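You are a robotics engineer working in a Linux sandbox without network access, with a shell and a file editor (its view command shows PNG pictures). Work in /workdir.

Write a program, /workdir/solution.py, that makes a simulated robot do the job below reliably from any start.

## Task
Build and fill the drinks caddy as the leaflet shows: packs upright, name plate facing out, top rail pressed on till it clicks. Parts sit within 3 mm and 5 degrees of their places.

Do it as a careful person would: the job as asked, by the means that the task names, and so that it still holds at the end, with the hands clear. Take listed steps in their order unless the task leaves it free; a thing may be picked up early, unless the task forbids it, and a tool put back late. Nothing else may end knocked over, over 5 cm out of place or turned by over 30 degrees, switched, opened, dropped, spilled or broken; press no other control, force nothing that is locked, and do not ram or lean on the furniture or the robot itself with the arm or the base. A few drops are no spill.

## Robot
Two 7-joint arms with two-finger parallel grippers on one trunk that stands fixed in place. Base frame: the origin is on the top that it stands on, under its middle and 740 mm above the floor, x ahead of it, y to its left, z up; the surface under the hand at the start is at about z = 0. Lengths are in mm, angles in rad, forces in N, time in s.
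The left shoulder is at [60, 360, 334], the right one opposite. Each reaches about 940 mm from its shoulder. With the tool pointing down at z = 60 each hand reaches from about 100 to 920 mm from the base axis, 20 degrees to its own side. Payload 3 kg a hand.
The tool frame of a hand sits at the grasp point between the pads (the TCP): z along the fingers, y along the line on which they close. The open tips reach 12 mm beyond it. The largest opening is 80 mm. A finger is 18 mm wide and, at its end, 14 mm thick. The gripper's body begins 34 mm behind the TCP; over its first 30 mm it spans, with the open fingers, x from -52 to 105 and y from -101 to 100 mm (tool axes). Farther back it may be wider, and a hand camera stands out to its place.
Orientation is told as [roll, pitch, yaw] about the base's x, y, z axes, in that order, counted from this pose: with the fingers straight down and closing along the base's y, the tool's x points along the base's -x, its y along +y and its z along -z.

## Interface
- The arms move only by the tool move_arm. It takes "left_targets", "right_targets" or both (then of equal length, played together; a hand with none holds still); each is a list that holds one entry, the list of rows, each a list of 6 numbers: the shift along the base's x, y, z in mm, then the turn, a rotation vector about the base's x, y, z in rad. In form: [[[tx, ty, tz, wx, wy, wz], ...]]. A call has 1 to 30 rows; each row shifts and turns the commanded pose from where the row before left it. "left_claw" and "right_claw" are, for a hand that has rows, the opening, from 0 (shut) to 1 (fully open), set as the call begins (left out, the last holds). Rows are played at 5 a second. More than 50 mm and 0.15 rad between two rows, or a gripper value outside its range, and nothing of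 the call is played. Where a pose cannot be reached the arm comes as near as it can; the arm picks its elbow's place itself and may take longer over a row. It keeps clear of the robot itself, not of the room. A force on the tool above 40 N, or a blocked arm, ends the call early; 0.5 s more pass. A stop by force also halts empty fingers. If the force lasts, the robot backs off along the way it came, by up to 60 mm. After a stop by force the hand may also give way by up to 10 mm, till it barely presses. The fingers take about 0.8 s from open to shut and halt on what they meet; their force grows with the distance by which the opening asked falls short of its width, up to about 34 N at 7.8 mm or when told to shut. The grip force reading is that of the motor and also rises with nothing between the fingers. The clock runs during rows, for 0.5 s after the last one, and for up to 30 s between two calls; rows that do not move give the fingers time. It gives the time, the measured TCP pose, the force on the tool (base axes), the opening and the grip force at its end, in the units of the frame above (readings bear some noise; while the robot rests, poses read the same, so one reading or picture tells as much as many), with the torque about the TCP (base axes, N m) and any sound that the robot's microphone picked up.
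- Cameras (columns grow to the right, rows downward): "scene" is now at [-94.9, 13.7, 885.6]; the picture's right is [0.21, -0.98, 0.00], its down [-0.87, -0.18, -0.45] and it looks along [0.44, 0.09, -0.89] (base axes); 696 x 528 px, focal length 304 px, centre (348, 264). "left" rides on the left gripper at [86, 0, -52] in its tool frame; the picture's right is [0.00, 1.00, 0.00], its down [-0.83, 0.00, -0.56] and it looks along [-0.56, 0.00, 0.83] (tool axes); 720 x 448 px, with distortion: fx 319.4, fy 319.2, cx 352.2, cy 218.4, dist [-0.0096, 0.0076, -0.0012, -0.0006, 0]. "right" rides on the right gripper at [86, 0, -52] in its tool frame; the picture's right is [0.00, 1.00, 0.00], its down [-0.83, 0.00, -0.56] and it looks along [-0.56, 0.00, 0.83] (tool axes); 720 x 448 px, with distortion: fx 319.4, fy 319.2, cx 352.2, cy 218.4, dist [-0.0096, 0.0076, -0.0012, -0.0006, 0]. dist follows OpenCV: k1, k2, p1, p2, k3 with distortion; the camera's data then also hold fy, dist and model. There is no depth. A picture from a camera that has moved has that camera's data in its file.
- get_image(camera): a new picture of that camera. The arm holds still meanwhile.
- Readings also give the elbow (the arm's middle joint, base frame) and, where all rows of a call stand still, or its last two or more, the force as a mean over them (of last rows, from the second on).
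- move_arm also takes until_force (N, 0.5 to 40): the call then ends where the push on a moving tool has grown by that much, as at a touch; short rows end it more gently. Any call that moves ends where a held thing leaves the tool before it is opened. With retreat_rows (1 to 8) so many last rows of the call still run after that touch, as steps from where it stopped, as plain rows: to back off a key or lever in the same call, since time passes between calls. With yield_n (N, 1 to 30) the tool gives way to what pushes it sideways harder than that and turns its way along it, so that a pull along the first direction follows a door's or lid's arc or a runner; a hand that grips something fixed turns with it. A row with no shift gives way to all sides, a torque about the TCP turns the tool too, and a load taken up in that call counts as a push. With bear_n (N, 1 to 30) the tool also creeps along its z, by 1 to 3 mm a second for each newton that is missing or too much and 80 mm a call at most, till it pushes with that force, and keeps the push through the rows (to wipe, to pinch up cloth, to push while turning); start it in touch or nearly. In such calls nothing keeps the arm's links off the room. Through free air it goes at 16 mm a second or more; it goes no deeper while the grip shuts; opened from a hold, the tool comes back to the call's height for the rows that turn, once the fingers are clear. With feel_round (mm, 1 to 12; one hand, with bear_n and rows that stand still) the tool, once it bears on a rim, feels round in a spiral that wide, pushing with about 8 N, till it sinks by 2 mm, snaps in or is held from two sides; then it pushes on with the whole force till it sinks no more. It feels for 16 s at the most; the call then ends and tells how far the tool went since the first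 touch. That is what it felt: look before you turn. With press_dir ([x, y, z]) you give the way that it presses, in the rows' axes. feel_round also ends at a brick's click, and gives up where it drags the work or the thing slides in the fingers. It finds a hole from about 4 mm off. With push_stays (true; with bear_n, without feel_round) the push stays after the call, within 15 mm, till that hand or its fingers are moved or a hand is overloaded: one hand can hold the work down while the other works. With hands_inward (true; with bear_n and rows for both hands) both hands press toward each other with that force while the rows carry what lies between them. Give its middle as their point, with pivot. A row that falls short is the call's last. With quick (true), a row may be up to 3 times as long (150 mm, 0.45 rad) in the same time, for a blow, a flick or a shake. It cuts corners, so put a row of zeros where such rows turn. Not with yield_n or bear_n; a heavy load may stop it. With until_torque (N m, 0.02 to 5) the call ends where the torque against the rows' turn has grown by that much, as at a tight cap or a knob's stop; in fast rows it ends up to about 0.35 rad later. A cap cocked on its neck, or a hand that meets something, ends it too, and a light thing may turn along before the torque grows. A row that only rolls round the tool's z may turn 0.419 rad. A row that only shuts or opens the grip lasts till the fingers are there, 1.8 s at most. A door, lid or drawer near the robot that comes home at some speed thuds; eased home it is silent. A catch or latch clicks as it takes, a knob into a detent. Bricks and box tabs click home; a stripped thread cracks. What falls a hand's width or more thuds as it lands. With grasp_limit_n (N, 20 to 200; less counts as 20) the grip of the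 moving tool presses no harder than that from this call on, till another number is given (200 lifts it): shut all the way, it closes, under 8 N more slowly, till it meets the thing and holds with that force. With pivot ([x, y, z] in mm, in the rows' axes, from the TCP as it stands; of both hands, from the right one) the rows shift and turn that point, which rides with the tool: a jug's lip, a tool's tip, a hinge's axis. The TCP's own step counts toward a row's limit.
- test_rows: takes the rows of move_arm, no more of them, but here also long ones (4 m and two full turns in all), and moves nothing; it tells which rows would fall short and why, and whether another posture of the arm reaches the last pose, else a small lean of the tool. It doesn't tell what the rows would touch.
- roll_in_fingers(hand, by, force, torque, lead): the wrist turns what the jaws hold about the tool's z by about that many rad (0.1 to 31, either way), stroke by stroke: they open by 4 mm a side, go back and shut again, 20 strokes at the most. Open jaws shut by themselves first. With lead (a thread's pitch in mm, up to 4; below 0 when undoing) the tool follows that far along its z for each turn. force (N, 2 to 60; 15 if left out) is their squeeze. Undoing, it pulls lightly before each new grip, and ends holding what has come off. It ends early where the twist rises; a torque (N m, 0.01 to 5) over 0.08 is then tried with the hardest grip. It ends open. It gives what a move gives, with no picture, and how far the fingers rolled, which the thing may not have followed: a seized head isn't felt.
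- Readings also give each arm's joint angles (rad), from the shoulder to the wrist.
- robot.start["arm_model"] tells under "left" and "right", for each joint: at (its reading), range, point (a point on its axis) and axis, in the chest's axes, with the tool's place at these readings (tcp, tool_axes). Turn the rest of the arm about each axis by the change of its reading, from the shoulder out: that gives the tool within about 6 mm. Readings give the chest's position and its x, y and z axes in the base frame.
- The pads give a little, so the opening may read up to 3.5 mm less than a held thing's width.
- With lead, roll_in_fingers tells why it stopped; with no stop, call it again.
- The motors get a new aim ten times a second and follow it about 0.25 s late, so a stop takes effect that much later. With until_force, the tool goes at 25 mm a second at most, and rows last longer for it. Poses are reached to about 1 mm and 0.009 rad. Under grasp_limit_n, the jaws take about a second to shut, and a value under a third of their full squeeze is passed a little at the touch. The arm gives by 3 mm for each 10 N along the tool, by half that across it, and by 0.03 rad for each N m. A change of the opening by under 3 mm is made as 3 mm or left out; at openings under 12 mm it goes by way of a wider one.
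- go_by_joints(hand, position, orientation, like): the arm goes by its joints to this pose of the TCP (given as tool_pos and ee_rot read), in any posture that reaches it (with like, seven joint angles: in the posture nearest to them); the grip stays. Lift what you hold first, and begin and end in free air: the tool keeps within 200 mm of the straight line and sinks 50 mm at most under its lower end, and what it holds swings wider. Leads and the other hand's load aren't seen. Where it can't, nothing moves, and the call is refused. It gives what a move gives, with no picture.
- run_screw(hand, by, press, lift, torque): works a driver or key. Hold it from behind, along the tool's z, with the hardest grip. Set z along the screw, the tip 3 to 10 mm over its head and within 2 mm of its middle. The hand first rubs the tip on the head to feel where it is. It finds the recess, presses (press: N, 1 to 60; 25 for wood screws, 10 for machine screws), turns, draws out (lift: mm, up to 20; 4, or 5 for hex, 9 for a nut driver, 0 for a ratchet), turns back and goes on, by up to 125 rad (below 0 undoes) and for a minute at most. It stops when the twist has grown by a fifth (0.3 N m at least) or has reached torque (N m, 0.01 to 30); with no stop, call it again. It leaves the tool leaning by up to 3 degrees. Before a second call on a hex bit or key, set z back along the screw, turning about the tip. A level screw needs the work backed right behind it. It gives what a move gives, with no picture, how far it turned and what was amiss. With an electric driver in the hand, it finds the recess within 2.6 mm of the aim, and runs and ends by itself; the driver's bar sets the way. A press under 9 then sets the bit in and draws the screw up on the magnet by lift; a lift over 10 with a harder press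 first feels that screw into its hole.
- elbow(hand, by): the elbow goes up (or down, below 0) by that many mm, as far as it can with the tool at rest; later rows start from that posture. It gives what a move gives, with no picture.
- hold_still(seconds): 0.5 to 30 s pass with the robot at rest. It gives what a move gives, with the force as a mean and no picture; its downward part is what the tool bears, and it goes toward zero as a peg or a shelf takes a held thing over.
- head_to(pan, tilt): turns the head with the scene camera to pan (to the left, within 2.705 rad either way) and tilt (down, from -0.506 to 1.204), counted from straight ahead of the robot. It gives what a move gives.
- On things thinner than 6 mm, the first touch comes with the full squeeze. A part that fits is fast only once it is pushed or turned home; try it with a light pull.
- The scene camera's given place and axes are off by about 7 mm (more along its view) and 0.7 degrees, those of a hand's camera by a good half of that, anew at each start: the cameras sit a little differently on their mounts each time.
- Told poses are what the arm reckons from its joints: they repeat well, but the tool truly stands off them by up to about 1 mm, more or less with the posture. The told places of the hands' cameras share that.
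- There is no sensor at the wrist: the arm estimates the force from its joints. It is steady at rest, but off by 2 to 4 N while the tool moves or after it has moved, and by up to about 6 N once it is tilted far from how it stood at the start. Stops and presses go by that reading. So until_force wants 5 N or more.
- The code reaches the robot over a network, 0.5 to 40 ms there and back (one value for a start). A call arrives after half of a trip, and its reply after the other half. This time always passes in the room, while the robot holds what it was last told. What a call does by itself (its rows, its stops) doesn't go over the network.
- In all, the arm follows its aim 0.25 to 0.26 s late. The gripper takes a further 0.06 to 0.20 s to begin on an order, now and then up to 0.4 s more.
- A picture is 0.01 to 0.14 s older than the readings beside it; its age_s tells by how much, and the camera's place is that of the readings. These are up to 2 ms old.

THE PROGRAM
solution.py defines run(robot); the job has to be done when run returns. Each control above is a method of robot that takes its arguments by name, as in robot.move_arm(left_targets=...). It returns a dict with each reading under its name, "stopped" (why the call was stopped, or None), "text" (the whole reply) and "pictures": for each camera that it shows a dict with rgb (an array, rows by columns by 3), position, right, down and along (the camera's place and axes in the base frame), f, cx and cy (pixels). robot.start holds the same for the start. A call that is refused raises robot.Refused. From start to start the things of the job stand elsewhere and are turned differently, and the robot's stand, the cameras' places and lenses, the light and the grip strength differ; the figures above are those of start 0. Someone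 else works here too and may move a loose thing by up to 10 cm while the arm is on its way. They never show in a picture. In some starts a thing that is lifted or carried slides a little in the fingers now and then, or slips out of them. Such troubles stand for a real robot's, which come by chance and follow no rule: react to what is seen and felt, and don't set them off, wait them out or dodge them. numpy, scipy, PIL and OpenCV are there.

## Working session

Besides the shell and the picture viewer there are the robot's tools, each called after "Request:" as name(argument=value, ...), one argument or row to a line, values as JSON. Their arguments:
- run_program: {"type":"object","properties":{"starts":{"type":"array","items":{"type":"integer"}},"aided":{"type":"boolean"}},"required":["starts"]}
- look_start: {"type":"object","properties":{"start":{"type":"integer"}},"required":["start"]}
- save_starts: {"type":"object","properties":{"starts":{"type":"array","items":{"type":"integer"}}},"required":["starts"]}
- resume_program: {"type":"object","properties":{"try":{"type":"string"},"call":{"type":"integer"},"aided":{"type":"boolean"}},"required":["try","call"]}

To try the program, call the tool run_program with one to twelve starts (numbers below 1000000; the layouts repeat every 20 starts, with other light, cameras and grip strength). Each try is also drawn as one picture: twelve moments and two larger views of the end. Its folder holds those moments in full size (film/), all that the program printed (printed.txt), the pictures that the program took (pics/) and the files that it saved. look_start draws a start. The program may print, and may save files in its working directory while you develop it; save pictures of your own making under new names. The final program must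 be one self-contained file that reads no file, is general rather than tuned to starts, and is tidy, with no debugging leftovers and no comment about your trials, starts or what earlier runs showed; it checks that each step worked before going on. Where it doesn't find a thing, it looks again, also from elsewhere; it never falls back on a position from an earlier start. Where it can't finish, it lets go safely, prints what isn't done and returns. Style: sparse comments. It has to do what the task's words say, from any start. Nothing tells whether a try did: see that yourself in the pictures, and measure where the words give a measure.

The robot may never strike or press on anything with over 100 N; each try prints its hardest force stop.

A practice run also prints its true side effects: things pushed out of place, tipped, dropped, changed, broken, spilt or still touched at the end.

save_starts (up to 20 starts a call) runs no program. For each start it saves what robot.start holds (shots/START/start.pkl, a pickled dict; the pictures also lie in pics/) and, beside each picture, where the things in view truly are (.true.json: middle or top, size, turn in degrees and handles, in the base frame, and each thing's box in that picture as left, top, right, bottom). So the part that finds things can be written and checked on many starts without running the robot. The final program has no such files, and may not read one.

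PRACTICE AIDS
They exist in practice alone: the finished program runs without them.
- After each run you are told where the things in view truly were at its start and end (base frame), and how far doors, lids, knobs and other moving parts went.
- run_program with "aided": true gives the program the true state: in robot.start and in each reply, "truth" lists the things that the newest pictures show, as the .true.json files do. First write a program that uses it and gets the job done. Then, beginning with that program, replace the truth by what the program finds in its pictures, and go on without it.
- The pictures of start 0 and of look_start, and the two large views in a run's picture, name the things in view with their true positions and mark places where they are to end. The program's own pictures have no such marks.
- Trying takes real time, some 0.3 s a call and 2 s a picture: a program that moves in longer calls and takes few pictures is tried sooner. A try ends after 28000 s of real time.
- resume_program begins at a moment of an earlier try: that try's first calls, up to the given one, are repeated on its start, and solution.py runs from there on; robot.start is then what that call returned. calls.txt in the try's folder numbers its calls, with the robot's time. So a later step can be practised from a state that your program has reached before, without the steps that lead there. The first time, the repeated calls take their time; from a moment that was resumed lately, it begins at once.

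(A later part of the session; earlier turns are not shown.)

```bash
cd /workdir && cat src/i_job.py; cat dev/dbg.py; cat dev/ttip.py; cat dev/md.sh dev/r.sh dev/lg.sh
```

```text
# ---------------------------------------------------------------- the job

# The heights at which a part that goes straight down changes between creeping and moving freely.
STRAIGHT_IN = {DIVIDER: (50, 43, 26, 19, 4, -3), PACK: (51, 43, 4, -3), RAIL: (40, 33, 18, 10)}
# Where else to try, along the camera's line of sight, in which a picture tells least.
SIDE_STEPS = {DIVIDER: (0, 1.5, -1.5), PACK: (0, 2.5, -2.5), RAIL: (0, 1.6, -1.6)}
# The height under which a part has passed all that it can catch on.
LOOSE_AT = {PLATE: 4.5, SIDE: 4.5, MIDDLE: 4.5, DIVIDER: 19.5, PACK: 20, RAIL: 3}
GROOVE_DEPTH = BASE_TOP - GROOVE_FLOOR


def either_way(x, y, z, yaw=0.0):
    return [flat(x, y, z, yaw), flat(x, y, z, yaw + PI)]


def steps():
    """The leaflet's steps, each a list of tasks in free order: a name, a shape and the poses on the base that will do."""
    def row(flavours, y):
        return [(name, PACK, either_way(x, y, BASE_TOP)) for name, x in zip(flavours, CELL_X)]

    return [[("name plate", PLATE, [flat(0, PLATE_Y, GROOVE_FLOOR)])],
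            [("long side", SIDE, either_way(0, y, GROOVE_FLOOR)) for y in (-SIDE_Y, SIDE_Y)],
            [("middle wall", MIDDLE, either_way(0, 0, GROOVE_FLOOR))],
            [("divider", DIVIDER, either_way(x, 0, BASE_TOP, PI / 2)) for x in NOTCH_X],
            row(BACK_ROW, ROW_Y), row(FRONT_ROW, -ROW_Y),
            [("top rail", RAIL, either_way(0, 0, WALL_TOP))]]


class Job(Handler):
    def __init__(self, robot):
        super().__init__(robot)
        self.todo = steps()

    def goals(self, homes):
        return [self.base.T @ home for home in homes]

    def easiest(self, tasks):
        """Shares out the parts among the tasks; gives the task with the least in its way, and its part."""
        def distance(task):
            return min(norm((self.goals(task[2])[0][:3, 3] - arm.shoulder)[:2]) for arm in self.arms.values())

        tasks = sorted(tasks, key=distance)
        # Close to a shoulder the hand has to lean over the next cells, so they stay empty till then.
        if tasks[0][1] is PACK and distance(tasks[0]) < 250:
            del tasks[1:]
        things = [thing for thing in self.loose() if any(thing.name == task[0] for task in tasks)]
        cost, blocked = np.full((2, len(tasks), len(things)), 999.0)
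        for (i, (name, _, homes)), (j, thing) in itertools.product(enumerate(tasks), enumerate(things)):
            if thing.name == name:
                grip, blocking = self.choose(thing, self.goals(homes))
                cost[i, j] = grip.cost if grip else 99
                blocked[i, j] = sum(1 if other.shape is PACK else 9 for other in blocking) if grip else 99
        i, j = min(zip(*linear_sum_assignment(cost ** 2 + 30 * (blocked % 9))), key=lambda pair: blocked[pair])
        return tasks[i], things[j]

    def work(self):
        self.survey()
        setbacks = 0
        while self.todo:
            try:
                self.empty_hands()
                self.find_lost()
                task, thing = self.easiest(self.todo[0])
                self.install(thing, task[2])
            except Trouble as trouble:
                setbacks += 1
                if setbacks > 7:
                    raise
                print("Trying again:", trouble)
                continue
            self.todo[0] = [other for other in self.todo[0] if other is not task]
            self.todo, setbacks = [step for step in self.todo if step], 0

    def install(self, thing, homes):
        """Takes a part and puts it in its place, trying again for as long as it is still in hand."""
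        if thing.shape is PLATE:
            self.read_plate(thing)
        if thing.shape is PACK and self.choose(thing, self.goals(homes))[0] is None:
            self.set_aside(thing)
        if not self.fetch(thing, lambda: self.goals(homes)):
            self.drag(thing, self.goals(homes))
            raise Trouble("the %s lay where no grip suited it" % thing.name)
        for attempt in range(6):
            try:
                if attempt:
                    self.inspect(self.holder(thing))
                grip = self.ready(thing, self.goals(homes), LOOSE_AT[thing.shape])
                home = min(homes, key=lambda home: norm(gap(self.base.T @ home, grip.goal)[3:]))
                return self.insert(grip.arm, home)
            except Trouble as trouble:
                if not self.holder(thing):
                    raise
                print("Trying again:", trouble)
        raise Trouble("the %s would not go in" % thing.name)

    def aim(self, arm, home):
        """Hovers over the place and measures base and load in the same picture."""
        heights = AIMING_HEIGHTS[arm.held.shape]
        for height in heights:
            target = shifted(self.base.T @ home, EZ * height) @ arm.grasp
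            if height == heights[0]:
                self.travel(arm, target)
            elif arm.follow(line(arm.aim, target, 5, 0.03), rest=2, until_force=10):
                self.withdraw(arm)
                raise Trouble("something is in its way")
            view = arm.look()
            if height != heights[0]:
                self.feel_grasp(arm, view)
                self.spot([view], self.base, 1.2)
            elif self.has_slid(arm, 0.6, view):
                raise Trouble("it may have slid in the fingers")
            elif not self.spot([view], self.base):
                self.find_again(self.base)
                raise Trouble("the base has been moved")

    def align(self, arm, target, point, tolerance):
        """Brings a point of the load to where the target would put it. The joints stick, so each try comes from one side."""
        run_up = np.r_[2.5 * np.cross(EZ, arm.outward(target)) + 7 * EZ, 0, 0, 0.02]
        step = gap(arm.aim, target)
        for _ in range(5):
            arm.rows([step + run_up, STILL, -run_up * (1, 1, 0.4, 1, 1, 1), -run_up * (0, 0, 0.6, 0, 0, 0), STILL])
            turn = gap(arm.T, target)[5]
            error = apply(target, point) - apply(arm.T, point)
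            if norm(error[:2]) < tolerance and abs(turn) < tolerance / 70:
                break
            step = np.r_[error - np.cross(EZ * turn, arm.T[:3, :3] @ point), 0, 0, turn]

    def creep(self, arm, poses, force):
        """Goes on from where the tool is as the poses go on from the first, slowly where they lie close."""
        way = poses[:1] + [T for a, b in zip(poses, poses[1:]) for T in line(a, b, 5 if norm(gap(a, b)[:3]) > 14 else 1.8, 0.02)]
        return arm.rows([gap(a, b) for a, b in zip(way, way[1:])], until_force=force)

    def approach(self, arm, target, point, tolerance):
        above = shifted(target, EZ * 7)
        if arm.aim[2, 3] > above[2, 3] and arm.follow(line(arm.aim, above, 5, 0.03), until_force=10):
            self.withdraw(arm)
            raise Trouble("something is in its way")
        self.align(arm, target, apply(inv(arm.grasp), point), tolerance)

    def height(self, arm, goal, point=(0, 0, 0)):
        return apply(inv(goal) @ arm.T @ inv(arm.grasp), point)[2]

    def tip_in(self, arm, goal):
        """Sets one end of a wall into its groove, pushes it to the groove's end and lowers the rest."""
        length = 2 * arm.held.shape.hi[0]
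        lead = np.sign(arm.grasp[0, 3] + 30 * arm.grasp[0, 0])
        corner = EX * lead * length / 2

        def tipped(ahead, aside, z, rise):
            return goal @ pose(corner + (lead * ahead, aside, z), rot(EY * lead * rise / length)) @ pose(-corner) @ arm.grasp

        for aside in (0, 0.8, -0.8, 1.6, -1.6):
            self.approach(arm, tipped(-3, aside, GROOVE_DEPTH + 4, 11), corner, 0.35)
            self.creep(arm, [tipped(-3, aside, z, 11) for z in (GROOVE_DEPTH + 4, 4, -4)], 7)
            if self.height(arm, goal, corner) < GROOVE_DEPTH / 2:
                break
        else:
            return
        self.creep(arm, [tipped(ahead, 0, z, rise) for ahead, z, rise in
                         ((-3, 0, 11), (-2, 2.5, 11), (1.5, 2.5, 9), (2.2, 2.5, 6), (2.9, 2.5, 3), (3.2, 2, 0), (3.2, -4, 0))], 14)

    def lowest(self, arm, goal):
        """How far down the load can come before the hand meets something."""
        obstacles = self.obstacles()
        return next(z for z in np.r_[-3:60:0.5]
                    if z > 59 or separation(hand(shifted(goal, EZ * max(z, 0)) @ arm.grasp, arm.opening), obstacles, 1) > 0.3)

    def rock(self, arm, across):
        """Bears lightly on the notches and moves to and fro, which lines up the walls."""
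        strokes = ((0, 1.5), (1.7, 0.2), (-3.4, 0.2), (4.2, 0.3), (-5, 0.3), (2.5, 0.5))
        rows = [np.r_[(across * aside - EZ * down) / 2, 0, 0, 0] for aside, down in strokes for _ in range(2)]
        arm.rows(rows + [STILL], until_force=22)

    def slide_in(self, arm, goal):
        """Lowers the load straight into its place; where it lands on a rim, tries a little to the sides."""
        shape = arm.held.shape
        heights = np.maximum(STRAIGHT_IN[shape], self.lowest(arm, goal))
        depthwise = (goal @ arm.grasp)[:3, 0] * (1, 1, 0)
        depthwise /= norm(depthwise)

        def descend(aside, heights):
            stopped = self.creep(arm, [shifted(goal, EZ * z + aside) @ arm.grasp for z in heights], 12)
            return not stopped or self.height(arm, goal) < max(heights[-1], 0) + 2.5

        for aside in np.outer(SIDE_STEPS[shape], depthwise):
            start = shifted(goal, EZ * heights[0] + aside) @ arm.grasp
            self.approach(arm, start, np.zeros(3), 0.6 if shape is PACK else 0.4)
            if descend(aside, heights):
                return
            if shape is DIVIDER and self.height(arm, goal) < NOTCH_DEPTH + 2:
                self.rock(arm, goal[:3, 1])
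                high = self.height(arm, goal)
                if descend(aside, [high, *heights[heights < high], heights[-1]]):
                    return
            high = self.height(arm, goal)
            if high < LOOSE_AT[shape] + 1:
                return
            arm.shift(EZ * (heights[0] - high), 8, rest=1)

    def insert(self, arm, home):
        thing, shape = arm.held, arm.held.shape
        self.aim(arm, home)
        goal = self.base.T @ home
        if shape in STRAIGHT_IN:
            self.slide_in(arm, goal)
        else:
            self.tip_in(arm, goal)
        if shape is RAIL:
            self.press(arm, goal)
        high = self.height(arm, goal)
        if high > LOOSE_AT[shape] + 1:
            arm.shift(EZ * (min(AIMING_HEIGHTS[shape][0], 70) - high), 10)
            raise Trouble("it stopped %.0f mm above its place" % high)
        self.let_go(arm, LET_GO_BY if shape is PACK else 6)
        self.check(arm, thing, home)
        if shape is PLATE:
            self.read_plate(thing)
            if norm(gap(self.base.T @ home, thing.T)[3:]) > 1:
                raise Trouble("the name plate is the wrong way round")
        thing.T, thing.home = self.base.T @ home, home

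    def press(self, arm, goal):
        """Pushes the rail home; it has to be heard to click."""
        clicks = arm.clicks
        for force in (33, 38):
            if self.height(arm, goal) < PEG_HEIGHT - 1:
                arm.shift(-EZ * (self.height(arm, goal) + 12), 1.2, until_force=force)
            if arm.clicks > clicks:
                return
        arm.shift(EZ * 40, 10)
        raise Trouble("it did not click")

    def tamp(self, arm, thing, high):
        """Pushes a part that stands high in its place down with the shut fingers."""
        arm, T = self.fingertip([arm], thing, np.outer((12, -high), EZ))
        if arm:
            self.travel(arm, shifted(T, 12 * EZ), 0)
            arm.shift(-EZ * (high + 16), 2, until_force=12)
            self.withdraw(arm)

    def sits(self, views, thing, home):
        """Tells whether the pictures show the thing in its place; if not, notes where they show it."""
        shape, screens, goal = thing.shape, self.screens(thing), self.base.T @ home
        seated = fit(views, shape, goal, (1.5, 1.5, 1, 0.02, 0.01, 0.02), screens, (3, 2, 1.3, 1))
        other = fit(views, shape, snap(views, shape, shifted(goal, 6 * EZ), (3, 3, 12, 0, 0, 0), screens), ANYHOW, screens)
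        score, doubt = (support(views, shape, T, screens, 2) for T in (seated, other))
        error = gap(goal, other)
        near = norm(error[:2]) < 3.5 and abs(error[2]) < 2.2 and norm(error[3:]) < 0.07
        if score > max(SEEN - 0.1, doubt - 0.15) or (near and doubt > SEEN - 0.1):
            thing.T = goal
            return True
        thing.T, thing.lost = other, doubt < SEEN
        return False

    def check(self, arm, thing, home):
        """Looks whether a part sits in its place, a second time from aside before believing that it does not."""
        thing.T = self.base.T @ home
        for attempt in range(3):
            views = [arm.look()] if thing.shape is PACK and not attempt else self.glance(arm, thing)
            self.spot(views, self.base, 3)
            thing.lost = False
            if self.sits(views, thing, home):
                return
            error = gap(self.base.T @ home, thing.T)
            if attempt == 1 and not thing.lost and norm(error[:2]) < 4 and 2 < error[2] < LOOSE_AT[thing.shape] + 2:
                self.tamp(arm, thing, error[2])
                thing.T = self.base.T @ home
        raise Trouble("it does not sit in its place")

    def finish(self):
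        try:
            self.empty_hands()
        except Trouble as trouble:
            print(trouble)
        for arm in self.arms.values():
            try:
                if arm.side not in self.parked:
                    self.park(arm)
            except Trouble as trouble:
                print(trouble)


def run(robot):
    job = Job(robot)
    try:
        job.work()
    except Trouble as trouble:
        print("Giving up:", trouble)
        print("Not done:", ", ".join(name for step in job.todo for name, _, _ in step))
    finally:
        job.finish()


# ======== debugging wrapper
import json, time, pickle, base64, zlib, traceback, io
np.set_printoptions(precision=2, suppress=True, linewidth=200)
class D:
    calls = 0; t = 0; pics = 0; truth = {}; t0 = time.time(); n = 0; depth = 0; stop_after = None; state = None; overlays = True; troubles = 0; max_troubles = 10; limit = 3600
_log = open('log.txt', 'w')
def log(*a):
    print('[%d %.0fs r%.0f]' % (D.calls, D.t, time.time() - D.t0), *a, file=_log, flush=True)
def P(T): return np.r_[T[:3, 3], np.degrees(Rotation.from_matrix(T[:3, :3]).as_euler('xyz'))].round(1) if T is not None else None
def G(A, B):
    g = gap(A, B); return np.r_[g[:3], np.degrees(g[3:])].round(2)
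_print = print
def print(*a, **k):
    if 'file' not in k:
        log('PRINT', *a); D.troubles += 1
        if D.troubles > D.max_troubles: D.max_troubles = 1e9; raise RuntimeError('too many troubles')
    _print(*a, **k)
class Spy:
    def __init__(s, r): s._r = r; s.start = r.start; s.Refused = r.Refused
    def __getattr__(s, name):
        f = getattr(s._r, name)
        def g(*a, **k):
            if time.time() - D.t0 > D.limit: D.limit = 1e9; raise RuntimeError('real time limit')
            rep = f(*a, **k); D.calls += 1; D.t = rep.get('time_s', D.t)
            if name == 'get_image':
                D.pics += 1; tr = rep.get('truth')
                if tr: D.truth = tr if isinstance(tr, list) else tr['things']
            else:
                h = 'left' if 'left_targets' in k or k.get('hand') == 'left' else 'right'
                rows = k.get(h + '_targets', [[]])[0]
                extra = [l for l in rep['text'].split('\n') if not l.startswith(('left_', 'right_', 'time_s', 'chest', 'head pan', 'truth', 'stopped in', 'left joints', 'right joints'))]
                log('   ', name, h[0], len(rows), {a: (round(b, 2) if isinstance(b, float) else b) for a, b in k.items() if 'targets' not in a and a not in ('position', 'like', 'orientation')}, 'p', rep[h + '_tool_pos'], 'F', rep[h + '_force'], 'w', rep[h + '_width'], 'gf', rep[h + '_finger_force'], 'STOP %s' % rep['stopped'].replace('the force on the tool changed by as much as was asked', 'touch').split('; the commanded')[0][8:] if rep['stopped'] else '', ' | '.join(extra)[:300])
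            return rep
        return g
def _draw(v, items, screens=()):
    sc = 1.5; im = (255 * (v.rgb / 255) ** 0.8).astype(np.uint8); im = cv2.resize(im, None, fx=sc, fy=sc, interpolation=cv2.INTER_CUBIC)
    for shape, T in items:
        E = Edges(v, shape, T, 4, screens)
        if not E.count: continue
        off, r = E.match(1.5); ed = shape.outline(apply(inv(T), v.camera[:3, 3]))
        for k, o, rr in zip(E.index, off, r):
            uv = (v.project(apply(T, ed[k, :6].reshape(2, 3))) + .5) * sc - .5
            col = (0, 255, 0) if abs(o) < 0.7 and rr > .3 else (255, 255, 0) if abs(o) < 1.5 and rr > .3 else (255, 0, 0)
            m = uv.mean(0); uv = m + (uv - m) * 0.5
            cv2.line(im, tuple((uv[0] * 16).astype(int)), tuple((uv[1] * 16).astype(int)), col, 1, cv2.LINE_AA, 4)
    return np.ascontiguousarray(im[::-1, ::-1])
def overlay(tag, v, items, screens=()):
    if D.overlays: cv2.imwrite('o%03d_%s.jpg' % (getattr(v, 'pic', 0), tag.replace(' ', '')), _draw(v, items, screens)[..., ::-1], [1, 85])
def nearest(thing, T=None):
    T = thing.T if T is None else T
    if not D.truth: return ''
    c = apply(T, (thing.shape.lo + thing.shape.hi) / 2); t = min(D.truth, key=lambda t: norm(c - t['centre']))
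    return 'truth %s %s d=%s yaw %s tilt %s' % (t['name'], t['centre'], (c - t['centre']).round(1), t.get('yaw'), t.get('tilt'))
SHAPES = {k: v for k, v in list(globals().items()) if isinstance(v, Shape)}
class Pk(pickle.Pickler):
    def persistent_id(s, o):
        if isinstance(o, Spy): return 'robot'
        if isinstance(o, Shape):
            for k, v in SHAPES.items():
                if v is o: return k
        if isinstance(o, View): return 'view'
    def reducer_override(s, o):
        if isinstance(o, type) and globals().get(o.__name__) is o and o.__name__ in ('Job', 'Arm', 'Thing', 'Shape', 'Grip'): return eval, (o.__name__,)
        return NotImplemented
class Unpk(pickle.Unpickler):
    def persistent_load(s, k): return s.robot if k == 'robot' else None if k == 'view' else SHAPES[k]
    def find_class(s, m, n): return (lambda name: globals()[name]) if n == 'eval' else super().find_class(m, n)
def dump(o, name):
    b = io.BytesIO(); Pk(b).dump(o); open(name, 'wb').write(b.getvalue())
def wrapm(cls, name):
    def deco(f):
        if hasattr(cls, name):
            orig = getattr(cls, name); setattr(cls, name, lambda s, *a, **k: f(orig, s, *a, **k))
    return deco
@wrapm(Arm, 'rows')
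def _(o, s, *a, **k):
    r = o(s, *a, **k); log('      lag', G(s.aim, s.T), 'q', s.q); return r
_views = {}
@wrapm(Arm, 'look')
def _(o, s):
    v = o(s); v.pic = D.pics; D.last = v
    _views[v.pic] = dict(side=s.side, T=s.T, mount=s.mount, mount_error=s.mount_error, width=s.width, doubt=s.doubt, held=s.held and s.held.name, grasp=s.grasp, call=D.calls, truth=D.truth,
        things=[(t.name, [k for k, x in SHAPES.items() if x is t.shape][0], t.T, t.home, t.lost) for t in D.job.things])
    return v
@wrapm(Job, 'spot')
def _(o, s, views, thing, *a, **k):
    before = thing.T; r = o(s, views, thing, *a, **k)
    log('spot', thing.name, 'pic', views[0].pic, r, 'sup %.2f' % support(views, s.looks_of(thing), thing.T, s.screens(thing)), P(thing.T), 'moved', G(before, thing.T), nearest(thing))
    overlay('spot_' + thing.name, views[0], [(s.looks_of(thing), thing.T)], s.screens(thing))
    return r
@wrapm(Job, 'feel_grasp')
def _(o, s, arm, view, *a, **k):
    before = arm.grasp; r = o(s, arm, view, *a, **k); T = view.tool @ inv(arm.grasp)
    log('grasp', arm.held.name, 'pic', view.pic, 'sup %.2f' % r, 'change in tool', G(inv(before), inv(arm.grasp)), 'at', P(T), nearest(arm.held, T))
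    overlay('grasp_' + arm.held.name, view, [(arm.held.shape, T)])
    return r
@wrapm(Job, 'take')
def _(o, s, thing, grip, *a, **k):
    log('TAKE', thing.name, grip.arm.side, P(thing.T), 'grasp', P(grip.grasp), 'w', grip.width, 'cost %.1f' % grip.cost, 'goal', P(grip.goal)); r = o(s, thing, grip, *a, **k); log('taken', r); return r
@wrapm(Job, 'let_go')
def _(o, s, arm, *a, **k):
    if arm.held: log('let go', arm.held.name, 'on base', P(inv(s.base.T) @ arm.T @ inv(arm.grasp)))
    return o(s, arm, *a, **k)
@wrapm(Job, 'align')
def _(o, s, arm, target, *a, **k):
    log('align from', G(arm.T, target)); r = o(s, arm, target, *a, **k); log('align to', G(arm.T, target)); return r
@wrapm(Job, 'creep')
def _(o, s, arm, *a, **k):
    r = o(s, arm, *a, **k); log('crept to', P(inv(s.base.T) @ arm.T @ inv(arm.grasp))); return r
@wrapm(Job, 'check')
def _(o, s, arm, thing, home):
    ok = False
    try: o(s, arm, thing, home); ok = True
    finally: log('CHECKED', thing.name, ok, nearest(thing))
@wrapm(Job, 'read_plate')
def _(o, s, plate):
    T = plate.T; o(s, plate); log('PLATE read', G(T, plate.T))
_lettering = lettering
def lettering(*a):
    r = _lettering(*a); log('lettering', a[2], r and np.round(np.array(r, float), 3).tolist()); return r
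@wrapm(Job, 'drag')
def _(o, s, thing, goals):
    T = thing.T; log('DRAG', thing.name, P(T)); o(s, thing, goals); log('dragged', G(T, thing.T))
@wrapm(Job, 'lay_down')
def _(o, s, arm): log('LAY DOWN', arm.held.name); o(s, arm)
@wrapm(Job, 'hand_over')
def _(o, s, giver, *a, **k):
    log('HANDOVER from', giver.side, giver.held.name, P(giver.grasp)); return o(s, giver, *a, **k)
@wrapm(Job, 'close_on')
def _(o, s, thing, grip, away):
    log('close on', thing.name, grip.arm.side, P(thing.T), 'grasp', P(grip.grasp), nearest(thing))
    if away is not EZ: overlay('pass_' + thing.name, D.last, [(thing.shape, thing.T)])
    r = o(s, thing, grip, away); log('closed', r, P(grip.arm.grasp)); return r
@wrapm(Job, 'inspect')
def _(o, s, arm):
    log('INSPECT', arm.held.name, P(arm.grasp)); r = o(s, arm); log('inspected', P(arm.grasp)); return r
@wrapm(Job, 'unfold')
def _(o, s, arm): log('UNFOLD', arm.q); o(s, arm); log('unfolded', arm.q)
@wrapm(Job, 'straighten')
def _(o, s, a):
    q = a.q; o(s, a)
    if abs(q[2]) > 0.4: log('STRAIGHTEN', a.side, q, '->', a.q, 'lag', G(a.aim, a.T))
@wrapm(Job, 'tamp')
def _(o, s, arm, thing, high): log('TAMP', thing.name, high); o(s, arm, thing, high)
@wrapm(Job, 'sits')
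def _(o, s, views, thing, home):
    r = o(s, views, thing, home); log('sits', thing.name, r, 'pic', views[0].pic, 'lost', thing.lost, G(s.base.T @ home, thing.T)); overlay('sits_' + thing.name, views[0], [(thing.shape, thing.T)], s.screens(thing)); return r
@wrapm(Job, 'rock')
def _(o, s, arm, *a):
    r = o(s, arm, *a); log('ROCKED to', P(inv(s.base.T) @ arm.T @ inv(arm.grasp))); return r
@wrapm(Job, 'set_down')
def _(o, s, thing, goals):
    log('SET DOWN', thing.name); return o(s, thing, goals)
@wrapm(Job, 'find_again')
def _(o, s, thing):
    log('FIND AGAIN', thing.name, P(thing.T)); o(s, thing); log('found again', P(thing.T), nearest(thing), 'lost:', [t.name for t in s.things if t.lost]); overlay('again_' + thing.name, D.last, [(thing.shape, thing.T)], s.screens(thing))
@wrapm(Job, 'go')
def _(o, s, arm, target, *a, **k):
    try: return o(s, arm, target, *a, **k)
    except Trouble: log('go failed', arm.side, P(target), 'at', P(arm.T), 'q', arm.q, 'planned', arm.postures([target])[0][0]); raise
@wrapm(Job, 'survey')
def _(o, s):
    o(s)
    for t in s.things: log('found', t.name, P(t.T))
    for a in s.arms.values(): log('mount', a.side, G(np.eye(4), a.mount_error))
@wrapm(Job, 'easiest')
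def _(o, s, *a):
    D.n += 1; dump(s, 'state_%04d.pkl' % D.calls); dump(_views, 'views.pkl')
    if D.stop_after is not None and D.n > D.stop_after: raise RuntimeError('debug stop')
    r = o(s, *a); log('=== INSTALL', r[1].name); return r
@wrapm(Job, '__init__')
def _(o, s, robot):
    D.job = s
    if D.state:
        u = Unpk(io.BytesIO(zlib.decompress(base64.b64decode(D.state)))); u.robot = robot; old = u.load(); s.__dict__.update(old.__dict__)
        type(s).survey = lambda s: None
    else: o(s, robot)
_run = run
def run(robot):
    try: _run(Spy(robot))
    except Exception:
        log(traceback.format_exc()); _print(traceback.format_exc()[-600:])
    dump(_views, 'views.pkl'); log('END')
import re
import sys
dirs=sorted(glob.glob('runs/026_start*'))+sorted(glob.glob('runs/02[234]_start*'))
dirs=dirs[int(os.environ.get('K',0))::int(os.environ.get('OF',1))]
res={}
for d in dirs:
    if not os.path.exists(d+'/views.pkl'): continue
    try: R=Run(d)
    except Exception as e: print(d,'skip',e); continue
    L=open(d+'/log.txt').read().split('\n')
    for i,l in enumerate(L):
        m=re.search(r'spot (divider|name plate|long side) pic (\d+) True',l)
        if m and 'close on' in L[i+1]:
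            k=int(m[2]); v=R.view(k); th=R.things(k); pos=np.array([float(x) for x in re.findall(r'\[([^\]]*)\]',l)[1].split()])[:3]
            j=min((j for j,t in enumerate(th) if t[0]==m[1]),key=lambda j:norm(th[j][2][:3,3]-pos)); n,sh,T,_,_=th[j]
            if T[2,2]<.99: continue
            scr=[(t[1],t[2]) for a,t in enumerate(th) if a!=j and not t[4]]+([(RACKS[sh],T)])
            out=[]
            for dx in (-3,0,3):
                prior=T@pose((dx,0,0)); turn=1.6/np.max(sh.hi-sh.lo)
                U=snap([v],sh,prior,(5,5,1.2,0,0,5*turn),scr); U=fit([v],sh,U,(2.5,2.5,1,.003,.003,5*turn),scr,prior=prior)
                out.append((inv(T)@U)[0,3])
            res.setdefault('hover '+n,[]).append((np.abs(out).max(),d[5:],k,np.round(out,1),round(support([v],sh,U,scr,1),2)))
        m=re.search(r'grasp (divider|name plate|long side) pic (\d+) sup',l)
        if m:
            k=int(m[2]); v=R.view(k); sh={'divider':DIVIDER,'name plate':PLATE,'long side':SIDE}[m[1]]; g=v.info['grasp']
            if by_edges(g): continue
            T=v.tool@inv(g); axes=v.tool[:3,:3]; out=[]
            for dx in (-2.5,0,2.5):
                st=T@pose((dx,0,0)); U=fit([v],sh,snap([v],sh,st,(4,2,.6,0,0,0),axes=axes),(2.5,1.5,.7,.003,.008,.01),prior=st,axes=axes); out.append((inv(T)@U)[0,3])
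            res.setdefault('held '+m[1],[]).append((np.abs(out).max(),d[5:],k,np.round(out,1),round(support([v],sh,U,swell=2),2)))
for k,r in res.items():
    e=np.array([x[0] for x in r]); s=np.array([x[4] for x in r]); print(k,len(r),'median %.2f'%np.median(e),'>1.5:',(e>1.5).sum(),'support pct',np.percentile(s,[0,5,25,50]).round(2))
    for x in sorted(r,key=lambda x:-x[0])[:int(os.environ.get('TOP',0))]: print('    ',*x[1:])
#!/bin/bash
# md.sh [stop_after|None] [state.pkl] [extra.py]
cd /workdir
echo "D.stop_after = ${1:-None}" > /tmp/opt.py
if [ -n "$2" ] && [ "$2" != "-" ]; then python3 -c "
import base64,zlib,sys
print('D.state = %r' % base64.b64encode(zlib.compress(open('$2','rb').read())).decode())" >> /tmp/opt.py; fi
dev/mk.sh dev/dbg.py /tmp/opt.py $3
#!/bin/bash
cd /workdir; cat src/[a-y]_*.py dev/dv.py "$@" > /tmp/_r$$.py; python3 /tmp/_r$$.py; rm /tmp/_r$$.py
#!/bin/bash
# lg.sh run_start [from] [to] : key lines
grep -nE "INSTALL|TAKE|PRINT|CHECKED|HANDOVER|INSPECT|inspected|FIND AGAIN|found again|DRAG|dragged|DROPPED|lettering|PLATE|LAY|SET DOWN|TAMP|UNFOLD|STRAIGHTEN|limit at" /workdir/runs/$1/log.txt | awk -F: -v a=${2:-0} -v b=${3:-99999} '$1>=a && $1<=b' | cut -c1-${W:-200}
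```

```bash
cd /workdir && grep -n "PRINT" runs/026_start128/log.txt | cut -c1-400 | head -5; n=$(grep -n "PRINT" runs/026_start128/log.txt | head -1 | cut -d: -f1); sed -n "$((n-25)),$((n+12))p" runs/026_start128/log.txt | cut -c1-260
```

```text
113:[62 154s r417] PRINT Trying again: the right arm refused: it found no way there; nothing moved
120:[64 157s r423] PRINT Trying again: the right arm refused: it found no way there; nothing moved
127:[66 158s r429] PRINT Trying again: the right arm refused: it found no way there; nothing moved
134:[68 160s r434] PRINT Trying again: the right arm refused: it found no way there; nothing moved
141:[70 162s r440] PRINT Trying again: the right arm refused: it found no way there; nothing moved
[53 135s r372] lettering 1 [0.55, 0.034]
[53 135s r372] PLATE read [ -0.28   0.33   0.27   0.01   0.03 179.97]
[53 135s r375] TAKE cocoa right [ 396.6 -165.     9.9   -0.1   -0.2   37.5] grasp [  0.    0.   72.  180.  -11.5 180. ] w 25.3 cost 0.2 goal [ 568. -250.    0.    0.    0.    0.]
[54 140s r381]     move_arm r 10 {'right_claw': 0.47} p [396.5, -164.4, 121.5] F [0.1, 1.3, 0.3] w 37.1 gf 0.1  
[54 140s r381]       lag [-0.22  0.25 -0.16 -0.04 -0.09  0.02] q [ 2.18 -0.4  -1.73  2.6  -0.63  0.8   0.34]
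[55 142s r382]     elbow r 0 {'hand': 'right', 'by': 200} p [396.3, -164.3, 121.5] F [0.8, 1.4, 0.7] w 37.1 gf 0.0  right hand out of reach, approached as far as the arm can: row 1
[55 142s r382] STRAIGHTEN right [ 2.18 -0.4  -1.73  2.6  -0.63  0.8   0.34] -> [ 2.49 -0.1  -1.98  2.63 -0.2   0.68  0.03] lag [-0.42  0.35 -0.16  0.   -0.06  0.01]
[56 142s r384] spot cocoa pic 23 True sup 0.86 [ 396.2 -164.5    9.6   -0.     0.    37.5] moved [-0.45  0.51 -0.33 -0.03  0.2   0.02] 
[56 142s r384] close on cocoa right [ 396.2 -164.5    9.6   -0.     0.    37.5] grasp [  0.    0.   72.  180.  -11.5 180. ] 
[57 144s r387]     move_arm r 4 {'until_force': 10} p [396.6, -164.0, 93.8] F [1.1, 1.8, 1.2] w 37.1 gf 0.0  
[57 144s r387]       lag [-0.07  0.27  0.36 -0.19  0.11 -0.02] q [ 2.53 -0.29 -2.08  2.6  -0.48  0.66  0.23]
[58 145s r389]     move_arm r 3 {'until_force': 10} p [396.8, -164.7, 81.2] F [1.0, -0.2, 0.9] w 37.1 gf 0.0  
[58 145s r389]       lag [ 0.07 -0.17  0.13  0.05  0.05  0.03] q [ 2.54 -0.36 -2.1   2.59 -0.6   0.65  0.31]
[59 146s r391]     move_arm r 1 {'right_claw': 0.0} p [396.8, -164.7, 81.2] F [1.2, -0.1, 0.9] w 25.2 gf 40.3  
[59 146s r391]       lag [ 0.07 -0.17  0.13  0.12 -0.05  0.03] q [ 2.54 -0.36 -2.1   2.59 -0.6   0.65  0.31]
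[59 146s r391] closed True [ -0.2   0.   71.8 180.  -11.1 180. ]
[60 147s r395]     move_arm r 4 {} p [396.9, -164.2, 121.6] F [1.0, 0.4, -1.8] w 25.2 gf 39.9  
[60 147s r395]       lag [ 0.17  0.33  0.53  0.12 -0.05  0.03] q [ 2.28 -0.22 -1.8   2.62 -0.37  0.71  0.15]
[60 147s r395] taken True
[60 147s r395] SET DOWN cocoa
[61 153s r413]     move_arm r 20 {} p [470.3, -742.7, 273.6] F [0.7, 1.5, 0.1] w 25.2 gf 39.6  
[61 153s r413]       lag [-0.13 -0.05 -0.11 -0.05  0.14  0.04] q [ 1.11 -0.43 -1.77  2.08 -0.49  1.03  0.34]
[62 154s r416]     elbow r 0 {'hand': 'right', 'by': 200} p [470.7, -742.2, 273.7] F [-0.6, -0.1, 0.5] w 25.2 gf 40.4  right hand out of reach, approached as far as the arm can: row 1
[62 154s r417] go failed right [ 470.2 -742.2  273.9  180.    -0.   137. ] at [ 470.4 -741.7  273.8 -179.9   -0.1  137.2] q [ 1.24 -0.27 -1.94  2.09 -0.3   0.98  0.21] planned [-0.75  0.1   0.    2.1   0.    0.94 -0.  ]
[62 154s r417] go failed right [ 567.8 -250.    96.8  180.   -11.1  180. ] at [ 470.4 -741.7  273.8 -179.9   -0.1  137.2] q [ 1.24 -0.27 -1.94  2.09 -0.3   0.98  0.21] planned [0.2  0.39 0.   2.18 0.06 0.76 0.16]
[62 154s r417] PRINT Trying again: the right arm refused: it found no way there; nothing moved
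[62 154s r417] SET DOWN cocoa
[63 156s r420]     move_arm r 2 {} p [470.5, -742.6, 274.5] F [-0.8, -0.2, 0.8] w 25.2 gf 40.0  
[63 156s r420]       lag [-0.02  0.02  0.72 -0.05  0.2   0.18] q [ 1.24 -0.27 -1.94  2.09 -0.3   0.98  0.21]
[64 157s r423]     elbow r 0 {'hand': 'right', 'by': 200} p [470.9, -742.5, 274.1] F [-0.3, -0.5, 0.7] w 25.2 gf 39.6  right hand out of reach, approached as far as the arm can: row 1
[64 157s r423] go failed right [ 470.2 -742.2  273.9  180.    -0.   137. ] at [ 470.6 -742.   274.2  180.     0.   137.1] q [ 1.43 -0.18 -2.15  2.09 -0.18  0.95  0.13] planned [-0.75  0.1   0.    2.1   0.    0.94 -0.  ]
[64 157s r423] go failed right [ 520.8 -350.    96.8  180.   -11.1  180. ] at [ 470.6 -742.   274.2  180.     0.   137.1] q [ 1.43 -0.18 -2.15  2.09 -0.18  0.95  0.13] planned [0.02 0.26 0.   2.39 0.01 0.68 0.02]
[64 157s r423] PRINT Trying again: the right arm refused: it found no way there; nothing moved
[64 157s r423] LAY DOWN cocoa
[65 158s r426]     move_arm r 2 {} p [470.3, -742.6, 274.0] F [-0.2, -0.6, 0.6] w 25.2 gf 40.2  
[65 158s r426]       lag [-0.22  0.02  0.21  0.09 -0.24  0.06] q [ 1.43 -0.18 -2.15  2.1  -0.18  0.95  0.12]
[66 158s r428]     elbow r 0 {'hand': 'right', 'by': 200} p [470.3, -742.6, 274.0] F [-0.3, -0.6, 0.6] w 25.2 gf 40.1  right hand out of reach, approached as far as the arm can: row 1
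[66 158s r429] go failed right [ 470.2 -742.2  273.9  180.    -0.   137. ] at [ 470.  -742.1  274.1  179.7    0.1  137.1] q [ 1.43 -0.18 -2.15  2.1  -0.18  0.95  0.12] planned [-0.75  0.1   0.    2.1   0.    0.94 -0.  ]
```

```bash
cd /workdir && dev/lg.sh 026_start125 | grep -v STRAIGHT | tail -30; cat dev/ed.py; cat dev/rv.py
```

```text
1060:[465 1064s r2521] CHECKED cocoa True 
1061:[465 1064s r2523] === INSTALL orange
1062:[465 1064s r2527] TAKE orange right [ 491.2 -184.5   14.2   89.8   -0.2  112.6] grasp [ 0.  10.6  9.  90.  90.   0. ] w 45.3 cost 8.7 goal None
1077:[471 1078s r2546] HANDOVER from right orange [  0.   10.6   8.9 180.   89.8  90. ]
1128:[494 1130s r2718] CHECKED orange True 
1129:[494 1130s r2718] === INSTALL top rail
1130:[494 1130s r2719] TAKE top rail left [431.9 396.7  10.7   0.3   0.1  93.8] grasp [  0.    0.   64.9 180.   11.5  -0. ] w 15.2 cost 0.4 goal [229.7  88.5  64.4   0.    0.   23. ]
1149:[502 1144s r2751] FIND AGAIN base [ 229.7   88.5    0.4    0.     0.  -157. ]
1150:[502 1144s r2753] PRINT Looking again: the base is missing
1173:[514 1163s r2810] PRINT Looking again: the base is missing
1174:[514 1163s r2810] PRINT Trying again: the base is not to be found
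1175:[514 1163s r2810] INSPECT top rail [  0.3  -0.1  65.1 180.   11.7  -0.2]
1184:[520 1211s r2916] inspected [ -0.3  -0.   64.8 180.   11.6  -0.2]
1189:[522 1218s r2939] FIND AGAIN base [ 343.8 -221.4    0.     0.     0.   -94. ]
1190:[522 1218s r2940] PRINT Looking again: the base is missing
1209:[532 1241s r3037] found again [229.6  88.2   0.3   0.    0.   22.8]  lost: []
1210:[532 1241s r3037] PRINT Trying again: the base has been moved
1211:[532 1241s r3037] INSPECT top rail [ -0.4  -0.   64.9 180.   11.6  -0.2]
1220:[538 1279s r3179] inspected [ -0.3  -0.1  65.  180.   11.7  -0.2]
1225:[540 1288s r3207] FIND AGAIN base [229.6  88.2   0.3   0.    0.   22.8]
1226:[540 1288s r3208] PRINT Looking again: the base is missing
1249:[552 1308s r3276] PRINT Looking again: the base is missing
1250:[552 1308s r3276] PRINT Trying again: the base is not to be found
1251:[552 1308s r3276] INSPECT top rail [ -0.3  -0.1  65.  180.   11.6  -0.2]
1260:[558 1353s r3389] inspected [ -0.5  -0.1  64.7 180.   11.6  -0.2]
1265:[560 1360s r3408] FIND AGAIN base [ 345.7 -221.6    0.     0.     0.   -91.7]
1266:[560 1360s r3409] PRINT Looking again: the base is missing
1285:[570 1382s r3479] found again [229.5  88.2   0.1   0.    0.   22.8]  lost: []
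1286:[570 1382s r3479] PRINT Trying again: the base has been moved
1287:[570 1382s r3479] LAY DOWN top rail
def sub(f,a,b,cnt=1):
    f='/workdir/src/'+f; s=open(f).read(); assert a in s,(f,a); open(f,'w').write(s.replace(a,b,cnt))
def between(f,a,b,new):
    f='/workdir/src/'+f; s=open(f).read(); i=s.index(a); j=s.index(b,i+1) if b else len(s); open(f,'w').write(s[:i]+new+s[j:])
import io
SHAPES={k:v for k,v in list(globals().items()) if isinstance(v,Shape)}
class Unpk(pickle.Unpickler):
    def persistent_load(s,k): return None if k in('robot','view') else SHAPES[k]
    def find_class(s,m,n): return (lambda name: globals()[name]) if n=='eval' else super().find_class(m,n)
class Run:
    def __init__(s,d):
        s.d=d; s.V=Unpk(open(d+'/views.pkl','rb')).load(); s.files=[f for f in sorted(glob.glob(d+'/pics/*_[lr]*.png'),key=lambda f:int(os.path.basename(f).split('_')[0])) if '/000_' not in f]
    def view(s,k,late=False):
        v=s.V[k]; a=FakeArm.__new__(FakeArm); a.__dict__.update(v)
        if late:
            w=[x for x in s.V.values() if x['side']==v['side']][-1]; a.mount_error=w['mount_error']; a.doubt=0
        if 'T' not in v: a.T=camera_pose(loadpic(s.files[k-1]))@inv(a.mount)
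        V=View(loadpic(s.files[k-1]),a); V.info=v; return V
    def things(s,k): return [(n,SHAPES[sh] if isinstance(sh,str) else sh,T,home,lost) for n,sh,T,home,lost in s.V[k]['things']]
    def truth(s,k,name): return [t for t in s.V[k]['truth'] if name in t['name']]
def P(T): return np.r_[T[:3, 3], np.degrees(Rotation.from_matrix(T[:3, :3]).as_euler('xyz'))].round(1)
```

```bash
cd /workdir && sed -n 68,90p runs/026_start128/log.txt | cut -c1-260; grep -h "STRAIGHTEN" runs/026_start1*/log.txt | awk '{print}' | wc -l; grep -h "STRAIGHTEN" runs/026_start1*/log.txt | cut -c1-200 | awk '{ s=$0; gsub(/[][]/," ",s); split(s,a," "); if (a[8]>1.0 || a[8]<-1.0) print }' | head -40
```

```text
[51 103s r323] found divider [226.7 -55.3   9.7  -0.   -0.   90. ]
[51 103s r323] found divider [318.7 -55.2  10.1  -0.1   0.   90.1]
[51 103s r323] found divider [272.5 -55.2   9.9   0.1  -0.   90. ]
[51 103s r323] found divider [ 272.6 -195.1   10.     0.     0.    90. ]
[51 103s r323] found berry [ 380.7 -233.1    9.8   -0.2    0.1   90.5]
[51 103s r323] found coffee [ 503.2 -143.8   23.4  -45.3   89.9  -44.9]
[51 103s r323] found chai [380.8 -89.2   9.7  -0.3   0.2  90.2]
[51 103s r323] found malt [380.9  54.   -0.2  -0.3  -0.1  65.6]
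[51 103s r323] found orange [457.7 -92.2   9.9  -0.2   0.   56.6]
[51 103s r323] found cocoa [ 396.6 -165.     9.9   -0.1   -0.2   37.5]
[51 103s r323] found lemon [ 446.7 -233.    10.2   -0.2   -0.    90.3]
[51 103s r323] found mint [420.5 -23.1   9.8  -0.1   0.1 106.4]
[51 103s r323] found name plate [ 318.6 -195.2   10.     0.     0.    90. ]
[51 103s r323] mount left [ 1.   -3.16 -2.08  0.42 -0.02 -0.09]
[51 103s r323] mount right [-4.29  1.95  3.09  0.22 -0.35  0.5 ]
[51 103s r332] === INSTALL name plate
[52 135s r370]     move_arm r 12 {'right_claw': 1.0} p [283.9, -182.5, 156.2] F [0.4, 0.9, 1.5] w 79.9 gf 0.0  
[52 135s r370]       lag [-0.01  0.08  0.28  0.07 -0.1   0.16] q [ 1.32 -0.61 -0.89  3.03 -0.78  0.68  1.58]
[52 135s r370] STRAIGHTEN right [ 1.32 -0.61 -0.89  3.03 -0.78  0.68  1.58] -> [ 1.32 -0.61 -0.89  3.03 -0.78  0.68  1.58] lag [-0.01  0.08  0.28  0.07 -0.1   0.16]
[53 135s r372] spot name plate pic 22 True sup 0.87 [ 318.4 -194.9   10.2   -0.     0.    90. ] moved [-0.28  0.33  0.27  0.01 -0.03 -0.03] 
[53 135s r372] lettering 1 [0.55, 0.034]
[53 135s r372] PLATE read [ -0.28   0.33   0.27   0.01   0.03 179.97]
[53 135s r375] TAKE cocoa right [ 396.6 -165.     9.9   -0.1   -0.2   37.5] grasp [  0.    0.   72.  180.  -11.5 180. ] w 25.3 cost 0.2 goal [ 568. -250.    0.    0.    0.    0.]
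346
[453 1074s r2636] STRAIGHTEN right [ 0.23  0.18 -1.01  2.1   0.2   0.95 -0.14] -> [-0.7   0.1  -0.05  2.1   0.01  0.94 -0.01] lag [ 0.14 -0.15 -0.47  0.11  0.05 -0.12]
[536 1367s r3330] STRAIGHTEN left [-2.02  0.41  1.36  2.08 -0.47  1.03  0.33] -> [-0.74  0.1  -0.01  2.1   0.    0.94  0.  ] lag [-0.06  0.34  0.31  0.06  0.11  0.09]
[64 159s r410] STRAIGHTEN right [ 1.74 -0.97 -1.59  2.73 -1.08  1.05 -1.79] -> [ 0.4  -0.1   0.    2.82  0.21  0.59 -2.7 ] lag [ 0.05  0.07  0.33 -0.05 -0.01 -0.  ]
[330 701s r1772] STRAIGHTEN right [ 0.25  0.19 -1.04  2.09  0.2   0.96 -0.14] -> [-0.73  0.1  -0.02  2.1   0.01  0.95 -0.01] lag [ 0.04 -0.   -0.02  0.17 -0.09  0.08]
[62 152s r398] STRAIGHTEN right [ 1.32 -0.55 -1.35  2.86 -1.16  0.83 -0.58] -> [ 0.14 -0.18 -0.04  2.94 -0.51  0.45 -1.02] lag [-0.2  -0.07  0.22 -0.04 -0.02  0.07]
[63 157s r386] STRAIGHTEN right [ 1.73 -0.41 -1.42  2.77 -0.96  0.77 -0.42] -> [ 0.44 -0.1  -0.03  2.83 -0.39  0.52 -0.82] lag [ 0.28  0.38  0.16 -0.04  0.17  0.01]
[101 232s r557] STRAIGHTEN right [ 0.23  0.18 -1.01  2.09  0.19  0.96 -0.14] -> [-0.71  0.1  -0.04  2.1   0.    0.95  0.  ] lag [ 0.22 -0.19  0.02 -0.09  0.24 -0.08]
[58 154s r361] STRAIGHTEN right [ 2.14 -1.   -1.71  2.44 -1.05  1.13 -1.95] -> [ 2.49 -0.28 -2.03  2.52 -0.26  0.7  -2.49] lag [ 0.16 -0.24  0.05  0.03  0.07 -0.03]
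[68 173s r410] STRAIGHTEN right [ 0.55  0.47 -1.4   2.07  0.53  1.05 -0.38] -> [-0.69  0.1  -0.06  2.1   0.01  0.94 -0.01] lag [ 0.14  0.47 -0.16  0.02 -0.12  0.08]
[126 311s r706] STRAIGHTEN right [ 0.28  0.21 -1.07  2.09  0.22  0.96 -0.16] -> [-0.68  0.1  -0.07  2.09  0.01  0.95 -0.01] lag [ 0.21 -0.09 -0.12  0.16  0.27 -0.16]
[105 242s r592] STRAIGHTEN left [-0.75 -0.66  1.24  2.68  0.94  1.49 -2.98] -> [ 0.47 -0.24  0.    2.75  0.51  1.1  -2.61] lag [-0.03  0.54 -0.13  0.03 -0.06  0.06]
[130 288s r700] STRAIGHTEN left [-0.44 -0.49  1.24  2.63  1.03  1.31  0.47] -> [ 0.79 -0.17  0.02  2.69  0.68  0.98  0.72] lag [-0.14 -0.45 -0.04 -0.04 -0.25 -0.03]
[28 46s r78] STRAIGHTEN left [ 2.07 -0.45 -1.29  2.76 -0.74  0.66 -2.22] -> [ 0.94 -0.17 -0.02  2.81 -0.01  0.5  -2.75] lag [ 0.07  0.52  0.48 -0.13 -0.   -0.09]
[61 146s r330] STRAIGHTEN right [-0.52 -0.86  1.04  3.03  0.84  1.03 -0.73] -> [-0.52 -0.86  1.04  3.03  0.84  1.03 -0.73] lag [-0.39 -0.01  0.21  0.03 -0.06 -0.06]
[66 157s r349] STRAIGHTEN right [-0.95 -0.71  1.41  2.86  1.27  0.96  0.59] -> [ 0.29 -0.19  0.02  2.95  0.5   0.43  1.09] lag [ 0.75  0.29  0.34 -0.06  0.03  0.15]
[315 746s r1829] STRAIGHTEN left [ 0.23  0.18 -1.01  2.1   0.19  0.94 -0.13] -> [-0.72  0.1  -0.03  2.1  -0.    0.94  0.01] lag [-0.28 -0.14  0.05  0.12  0.23  0.05]
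[331 810s r2020] STRAIGHTEN right [ 0.32  0.22 -1.11  2.09  0.24  0.96 -0.17] -> [-0.7   0.1  -0.05  2.1   0.01  0.94 -0.  ] lag [-0.09 -0.01 -0.33  0.09  0.19 -0.12]
[365 878s r2159] STRAIGHTEN left [-1.48 -1.03  2.02  1.52  0.96  0.95  0.92] -> [-1.86 -0.7   2.62  1.58  0.28  0.72  1.24] lag [ 0.24  0.42 -0.01  0.16 -0.06 -0.01]
[374 914s r2256] STRAIGHTEN left [-2.    0.38  1.33  2.08 -0.44  1.01  0.31] -> [-0.79  0.1   0.04  2.1  -0.    0.94  0.01] lag [-0.27 -0.06 -0.22 -0.1  -0.    0.13]
[397 967s r2382] STRAIGHTEN left [-1.48 -1.02  2.03  1.52  0.95  0.94  0.93] -> [-1.93 -0.67  2.7   1.58  0.21  0.71  1.29] lag [-0.18 -0.1   0.81  0.08 -0.03  0.  ]
[406 1004s r2478] STRAIGHTEN left [-2.    0.37  1.32  2.08 -0.43  1.02  0.3 ] -> [-0.74  0.1  -0.    2.1  -0.    0.94  0.  ] lag [-0.21 -0.29 -0.43 -0.07 -0.04 -0.03]
[454 1131s r2807] STRAIGHTEN left [ 0.41  0.27 -1.22  2.09  0.32  0.98 -0.22] -> [-0.73  0.1  -0.02  2.1   0.    0.94 -0.  ] lag [-0.34  0.43 -0.14  0.09  0.07  0.02]
[62 151s r363] STRAIGHTEN right [-0.6  -0.43  1.99  2.46  2.27  0.56  0.95] -> [-0.86 -0.29  2.24  2.43  2.3   0.44  0.8 ] lag [ 0.23  0.17 -0.04 -0.06  0.06  0.06]
[81 187s r435] STRAIGHTEN right [-2.56 -0.71  1.62  2.04  0.78  1.2  -0.52] -> [-0.76  0.1   0.01  2.09  0.    0.95  0.  ] lag [ 0.01  0.08 -0.46  0.13  0.21 -0.03]
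[147 355s r796] STRAIGHTEN right [ 0.26  0.2  -1.04  2.09  0.21  0.96 -0.15] -> [-0.72  0.1  -0.03  2.1   0.01  0.95 -0.01] lag [-0.1   0.25 -0.    0.11  0.   -0.02]
[278 670s r1575] STRAIGHTEN left [-0.56 -0.63  1.01  3.03  0.75  1.06 -0.26] -> [-0.56 -0.63  1.01  3.03  0.75  1.06 -0.26] lag [-0.02 -0.22 -0.34  0.07 -0.06 -0.12]
[287 687s r1608] STRAIGHTEN left [-1.07 -0.61  2.24  2.18  0.4   0.99 -0.66] -> [-1.46 -0.44  2.63  2.19  0.1   0.93 -0.44] lag [-0.01  0.14 -0.    0.17 -0.09 -0.07]
[297 725s r1700] STRAIGHTEN left [-2.05  0.46  1.4   2.08 -0.53  1.05  0.36] -> [-0.74  0.1  -0.01  2.1   0.    0.94 -0.01] lag [ 0.12 -0.51  0.15 -0.07 -0.06 -0.01]
[323 787s r1824] STRAIGHTEN right [ 0.39  1.13  1.07  1.34 -0.22  1.41 -1.88] -> [ 0.79  0.83  0.39  1.33  0.38  1.44 -2.2 ] lag [-0.01  0.21 -0.04  0.14 -0.09  0.04]
[55 142s r382] STRAIGHTEN right [ 2.18 -0.4  -1.73  2.6  -0.63  0.8   0.34] -> [ 2.49 -0.1  -1.98  2.63 -0.2   0.68  0.03] lag [-0.42  0.35 -0.16  0.   -0.06  0.01]
[404 838s r1801] STRAIGHTEN right [ 0.36  0.24 -1.16  2.09  0.27  0.98 -0.19] -> [-0.72  0.1  -0.03  2.1   0.    0.95 -0.  ] lag [ 0.1   0.11 -0.1  -0.01  0.19 -0.01]
[23 41s r78] STRAIGHTEN left [ 1.71 -0.56 -1.31  2.79 -0.87  0.73 -2.49] -> [ 0.6  -0.21 -0.04  2.85 -0.01  0.5  -3.1 ] lag [ 0.49  0.32  0.04 -0.17  0.18 -0.1 ]
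```

```bash
cd /workdir && sed -n 1138,1152p runs/026_start125/log.txt | cut -c1-220; ls runs/026_start125/o2[0-9][0-9]* | head -20; grep -h "spot base" runs/026_start1*/log.txt | awk '{print $9}' | sort -n | awk '{a[NR]=$1} END {for(i=1;i<=20;i++) printf a[i]" "; print ""; print a[int(NR*0.05)], a[int(NR*0.25)], a[int(NR*0.5)], NR}'
```

```text
[498 1138s r2736]       lag [ 0.23  0.34 -0.83  0.05 -0.11  0.34] q [-0.04  0.13 -0.03  2.75  0.67  0.34 -2.21]
[499 1139s r2738]     move_arm l 1 {'left_claw': 0.0} p [432.8, 395.8, 76.0] F [-0.5, -3.5, 1.4] w 15.6 gf 29.5  
[499 1139s r2738]       lag [ 0.23  0.34 -0.73  0.05 -0.11 -0.18] q [-0.04  0.13 -0.03  2.75  0.67  0.34 -2.22]
[499 1139s r2738] closed True [  0.3  -0.   65.1 180.   11.7  -0. ]
[500 1140s r2741]     move_arm l 4 {} p [432.2, 395.6, 116.2] F [0.0, -2.5, -0.3] w 15.6 gf 29.6  
[500 1140s r2741]       lag [-0.37  0.14 -0.53  0.05 -0.11 -0.18] q [-0.04 -0.02 -0.07  2.78  0.49  0.44 -2.07]
[500 1140s r2741] taken True
[501 1144s r2750]     move_arm l 17 {} p [230.0, 89.4, 184.2] F [0.7, -0.6, 0.3] w 15.6 gf 30.1  
[501 1144s r2750]       lag [ 0.12  0.54 -0.36 -0.05 -0.05  0.14] q [ 0.61 -0.43  0.39  2.91  0.53  0.75 -2.19]
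[502 1144s r2751] grasp top rail pic 102 sup 0.79 change in tool [-0.06 -0.1  -0.06 -0.01 -0.01 -0.19] at [229.9  89.4 118.9  -0.   -0.1  23.4] 
[502 1144s r2751] spot base pic 102 False sup 0.00 [ 229.7   88.5    0.4    0.     0.  -157. ] moved [0. 0. 0. 0. 0. 0.] 
[502 1144s r2751] FIND AGAIN base [ 229.7   88.5    0.4    0.     0.  -157. ]
[502 1144s r2753] PRINT Looking again: the base is missing
[503 1149s r2762]     move_arm l 13 {} p [300.1, -30.4, 293.7] F [-0.3, -0.6, -0.9] w 15.6 gf 29.6  
[503 1149s r2762]       lag [ 0.26  0.33  0.08  0.03  0.09 -0.12] q [ 0.69 -0.23  0.32  2.42  0.09  0.95 -3.25]
sup sup sup sup sup sup sup sup sup sup sup sup sup sup sup sup sup sup sup sup 
sup sup sup 438ls: cannot access 'runs/026_start125/o2[0-9][0-9]*': No such file or directory
```

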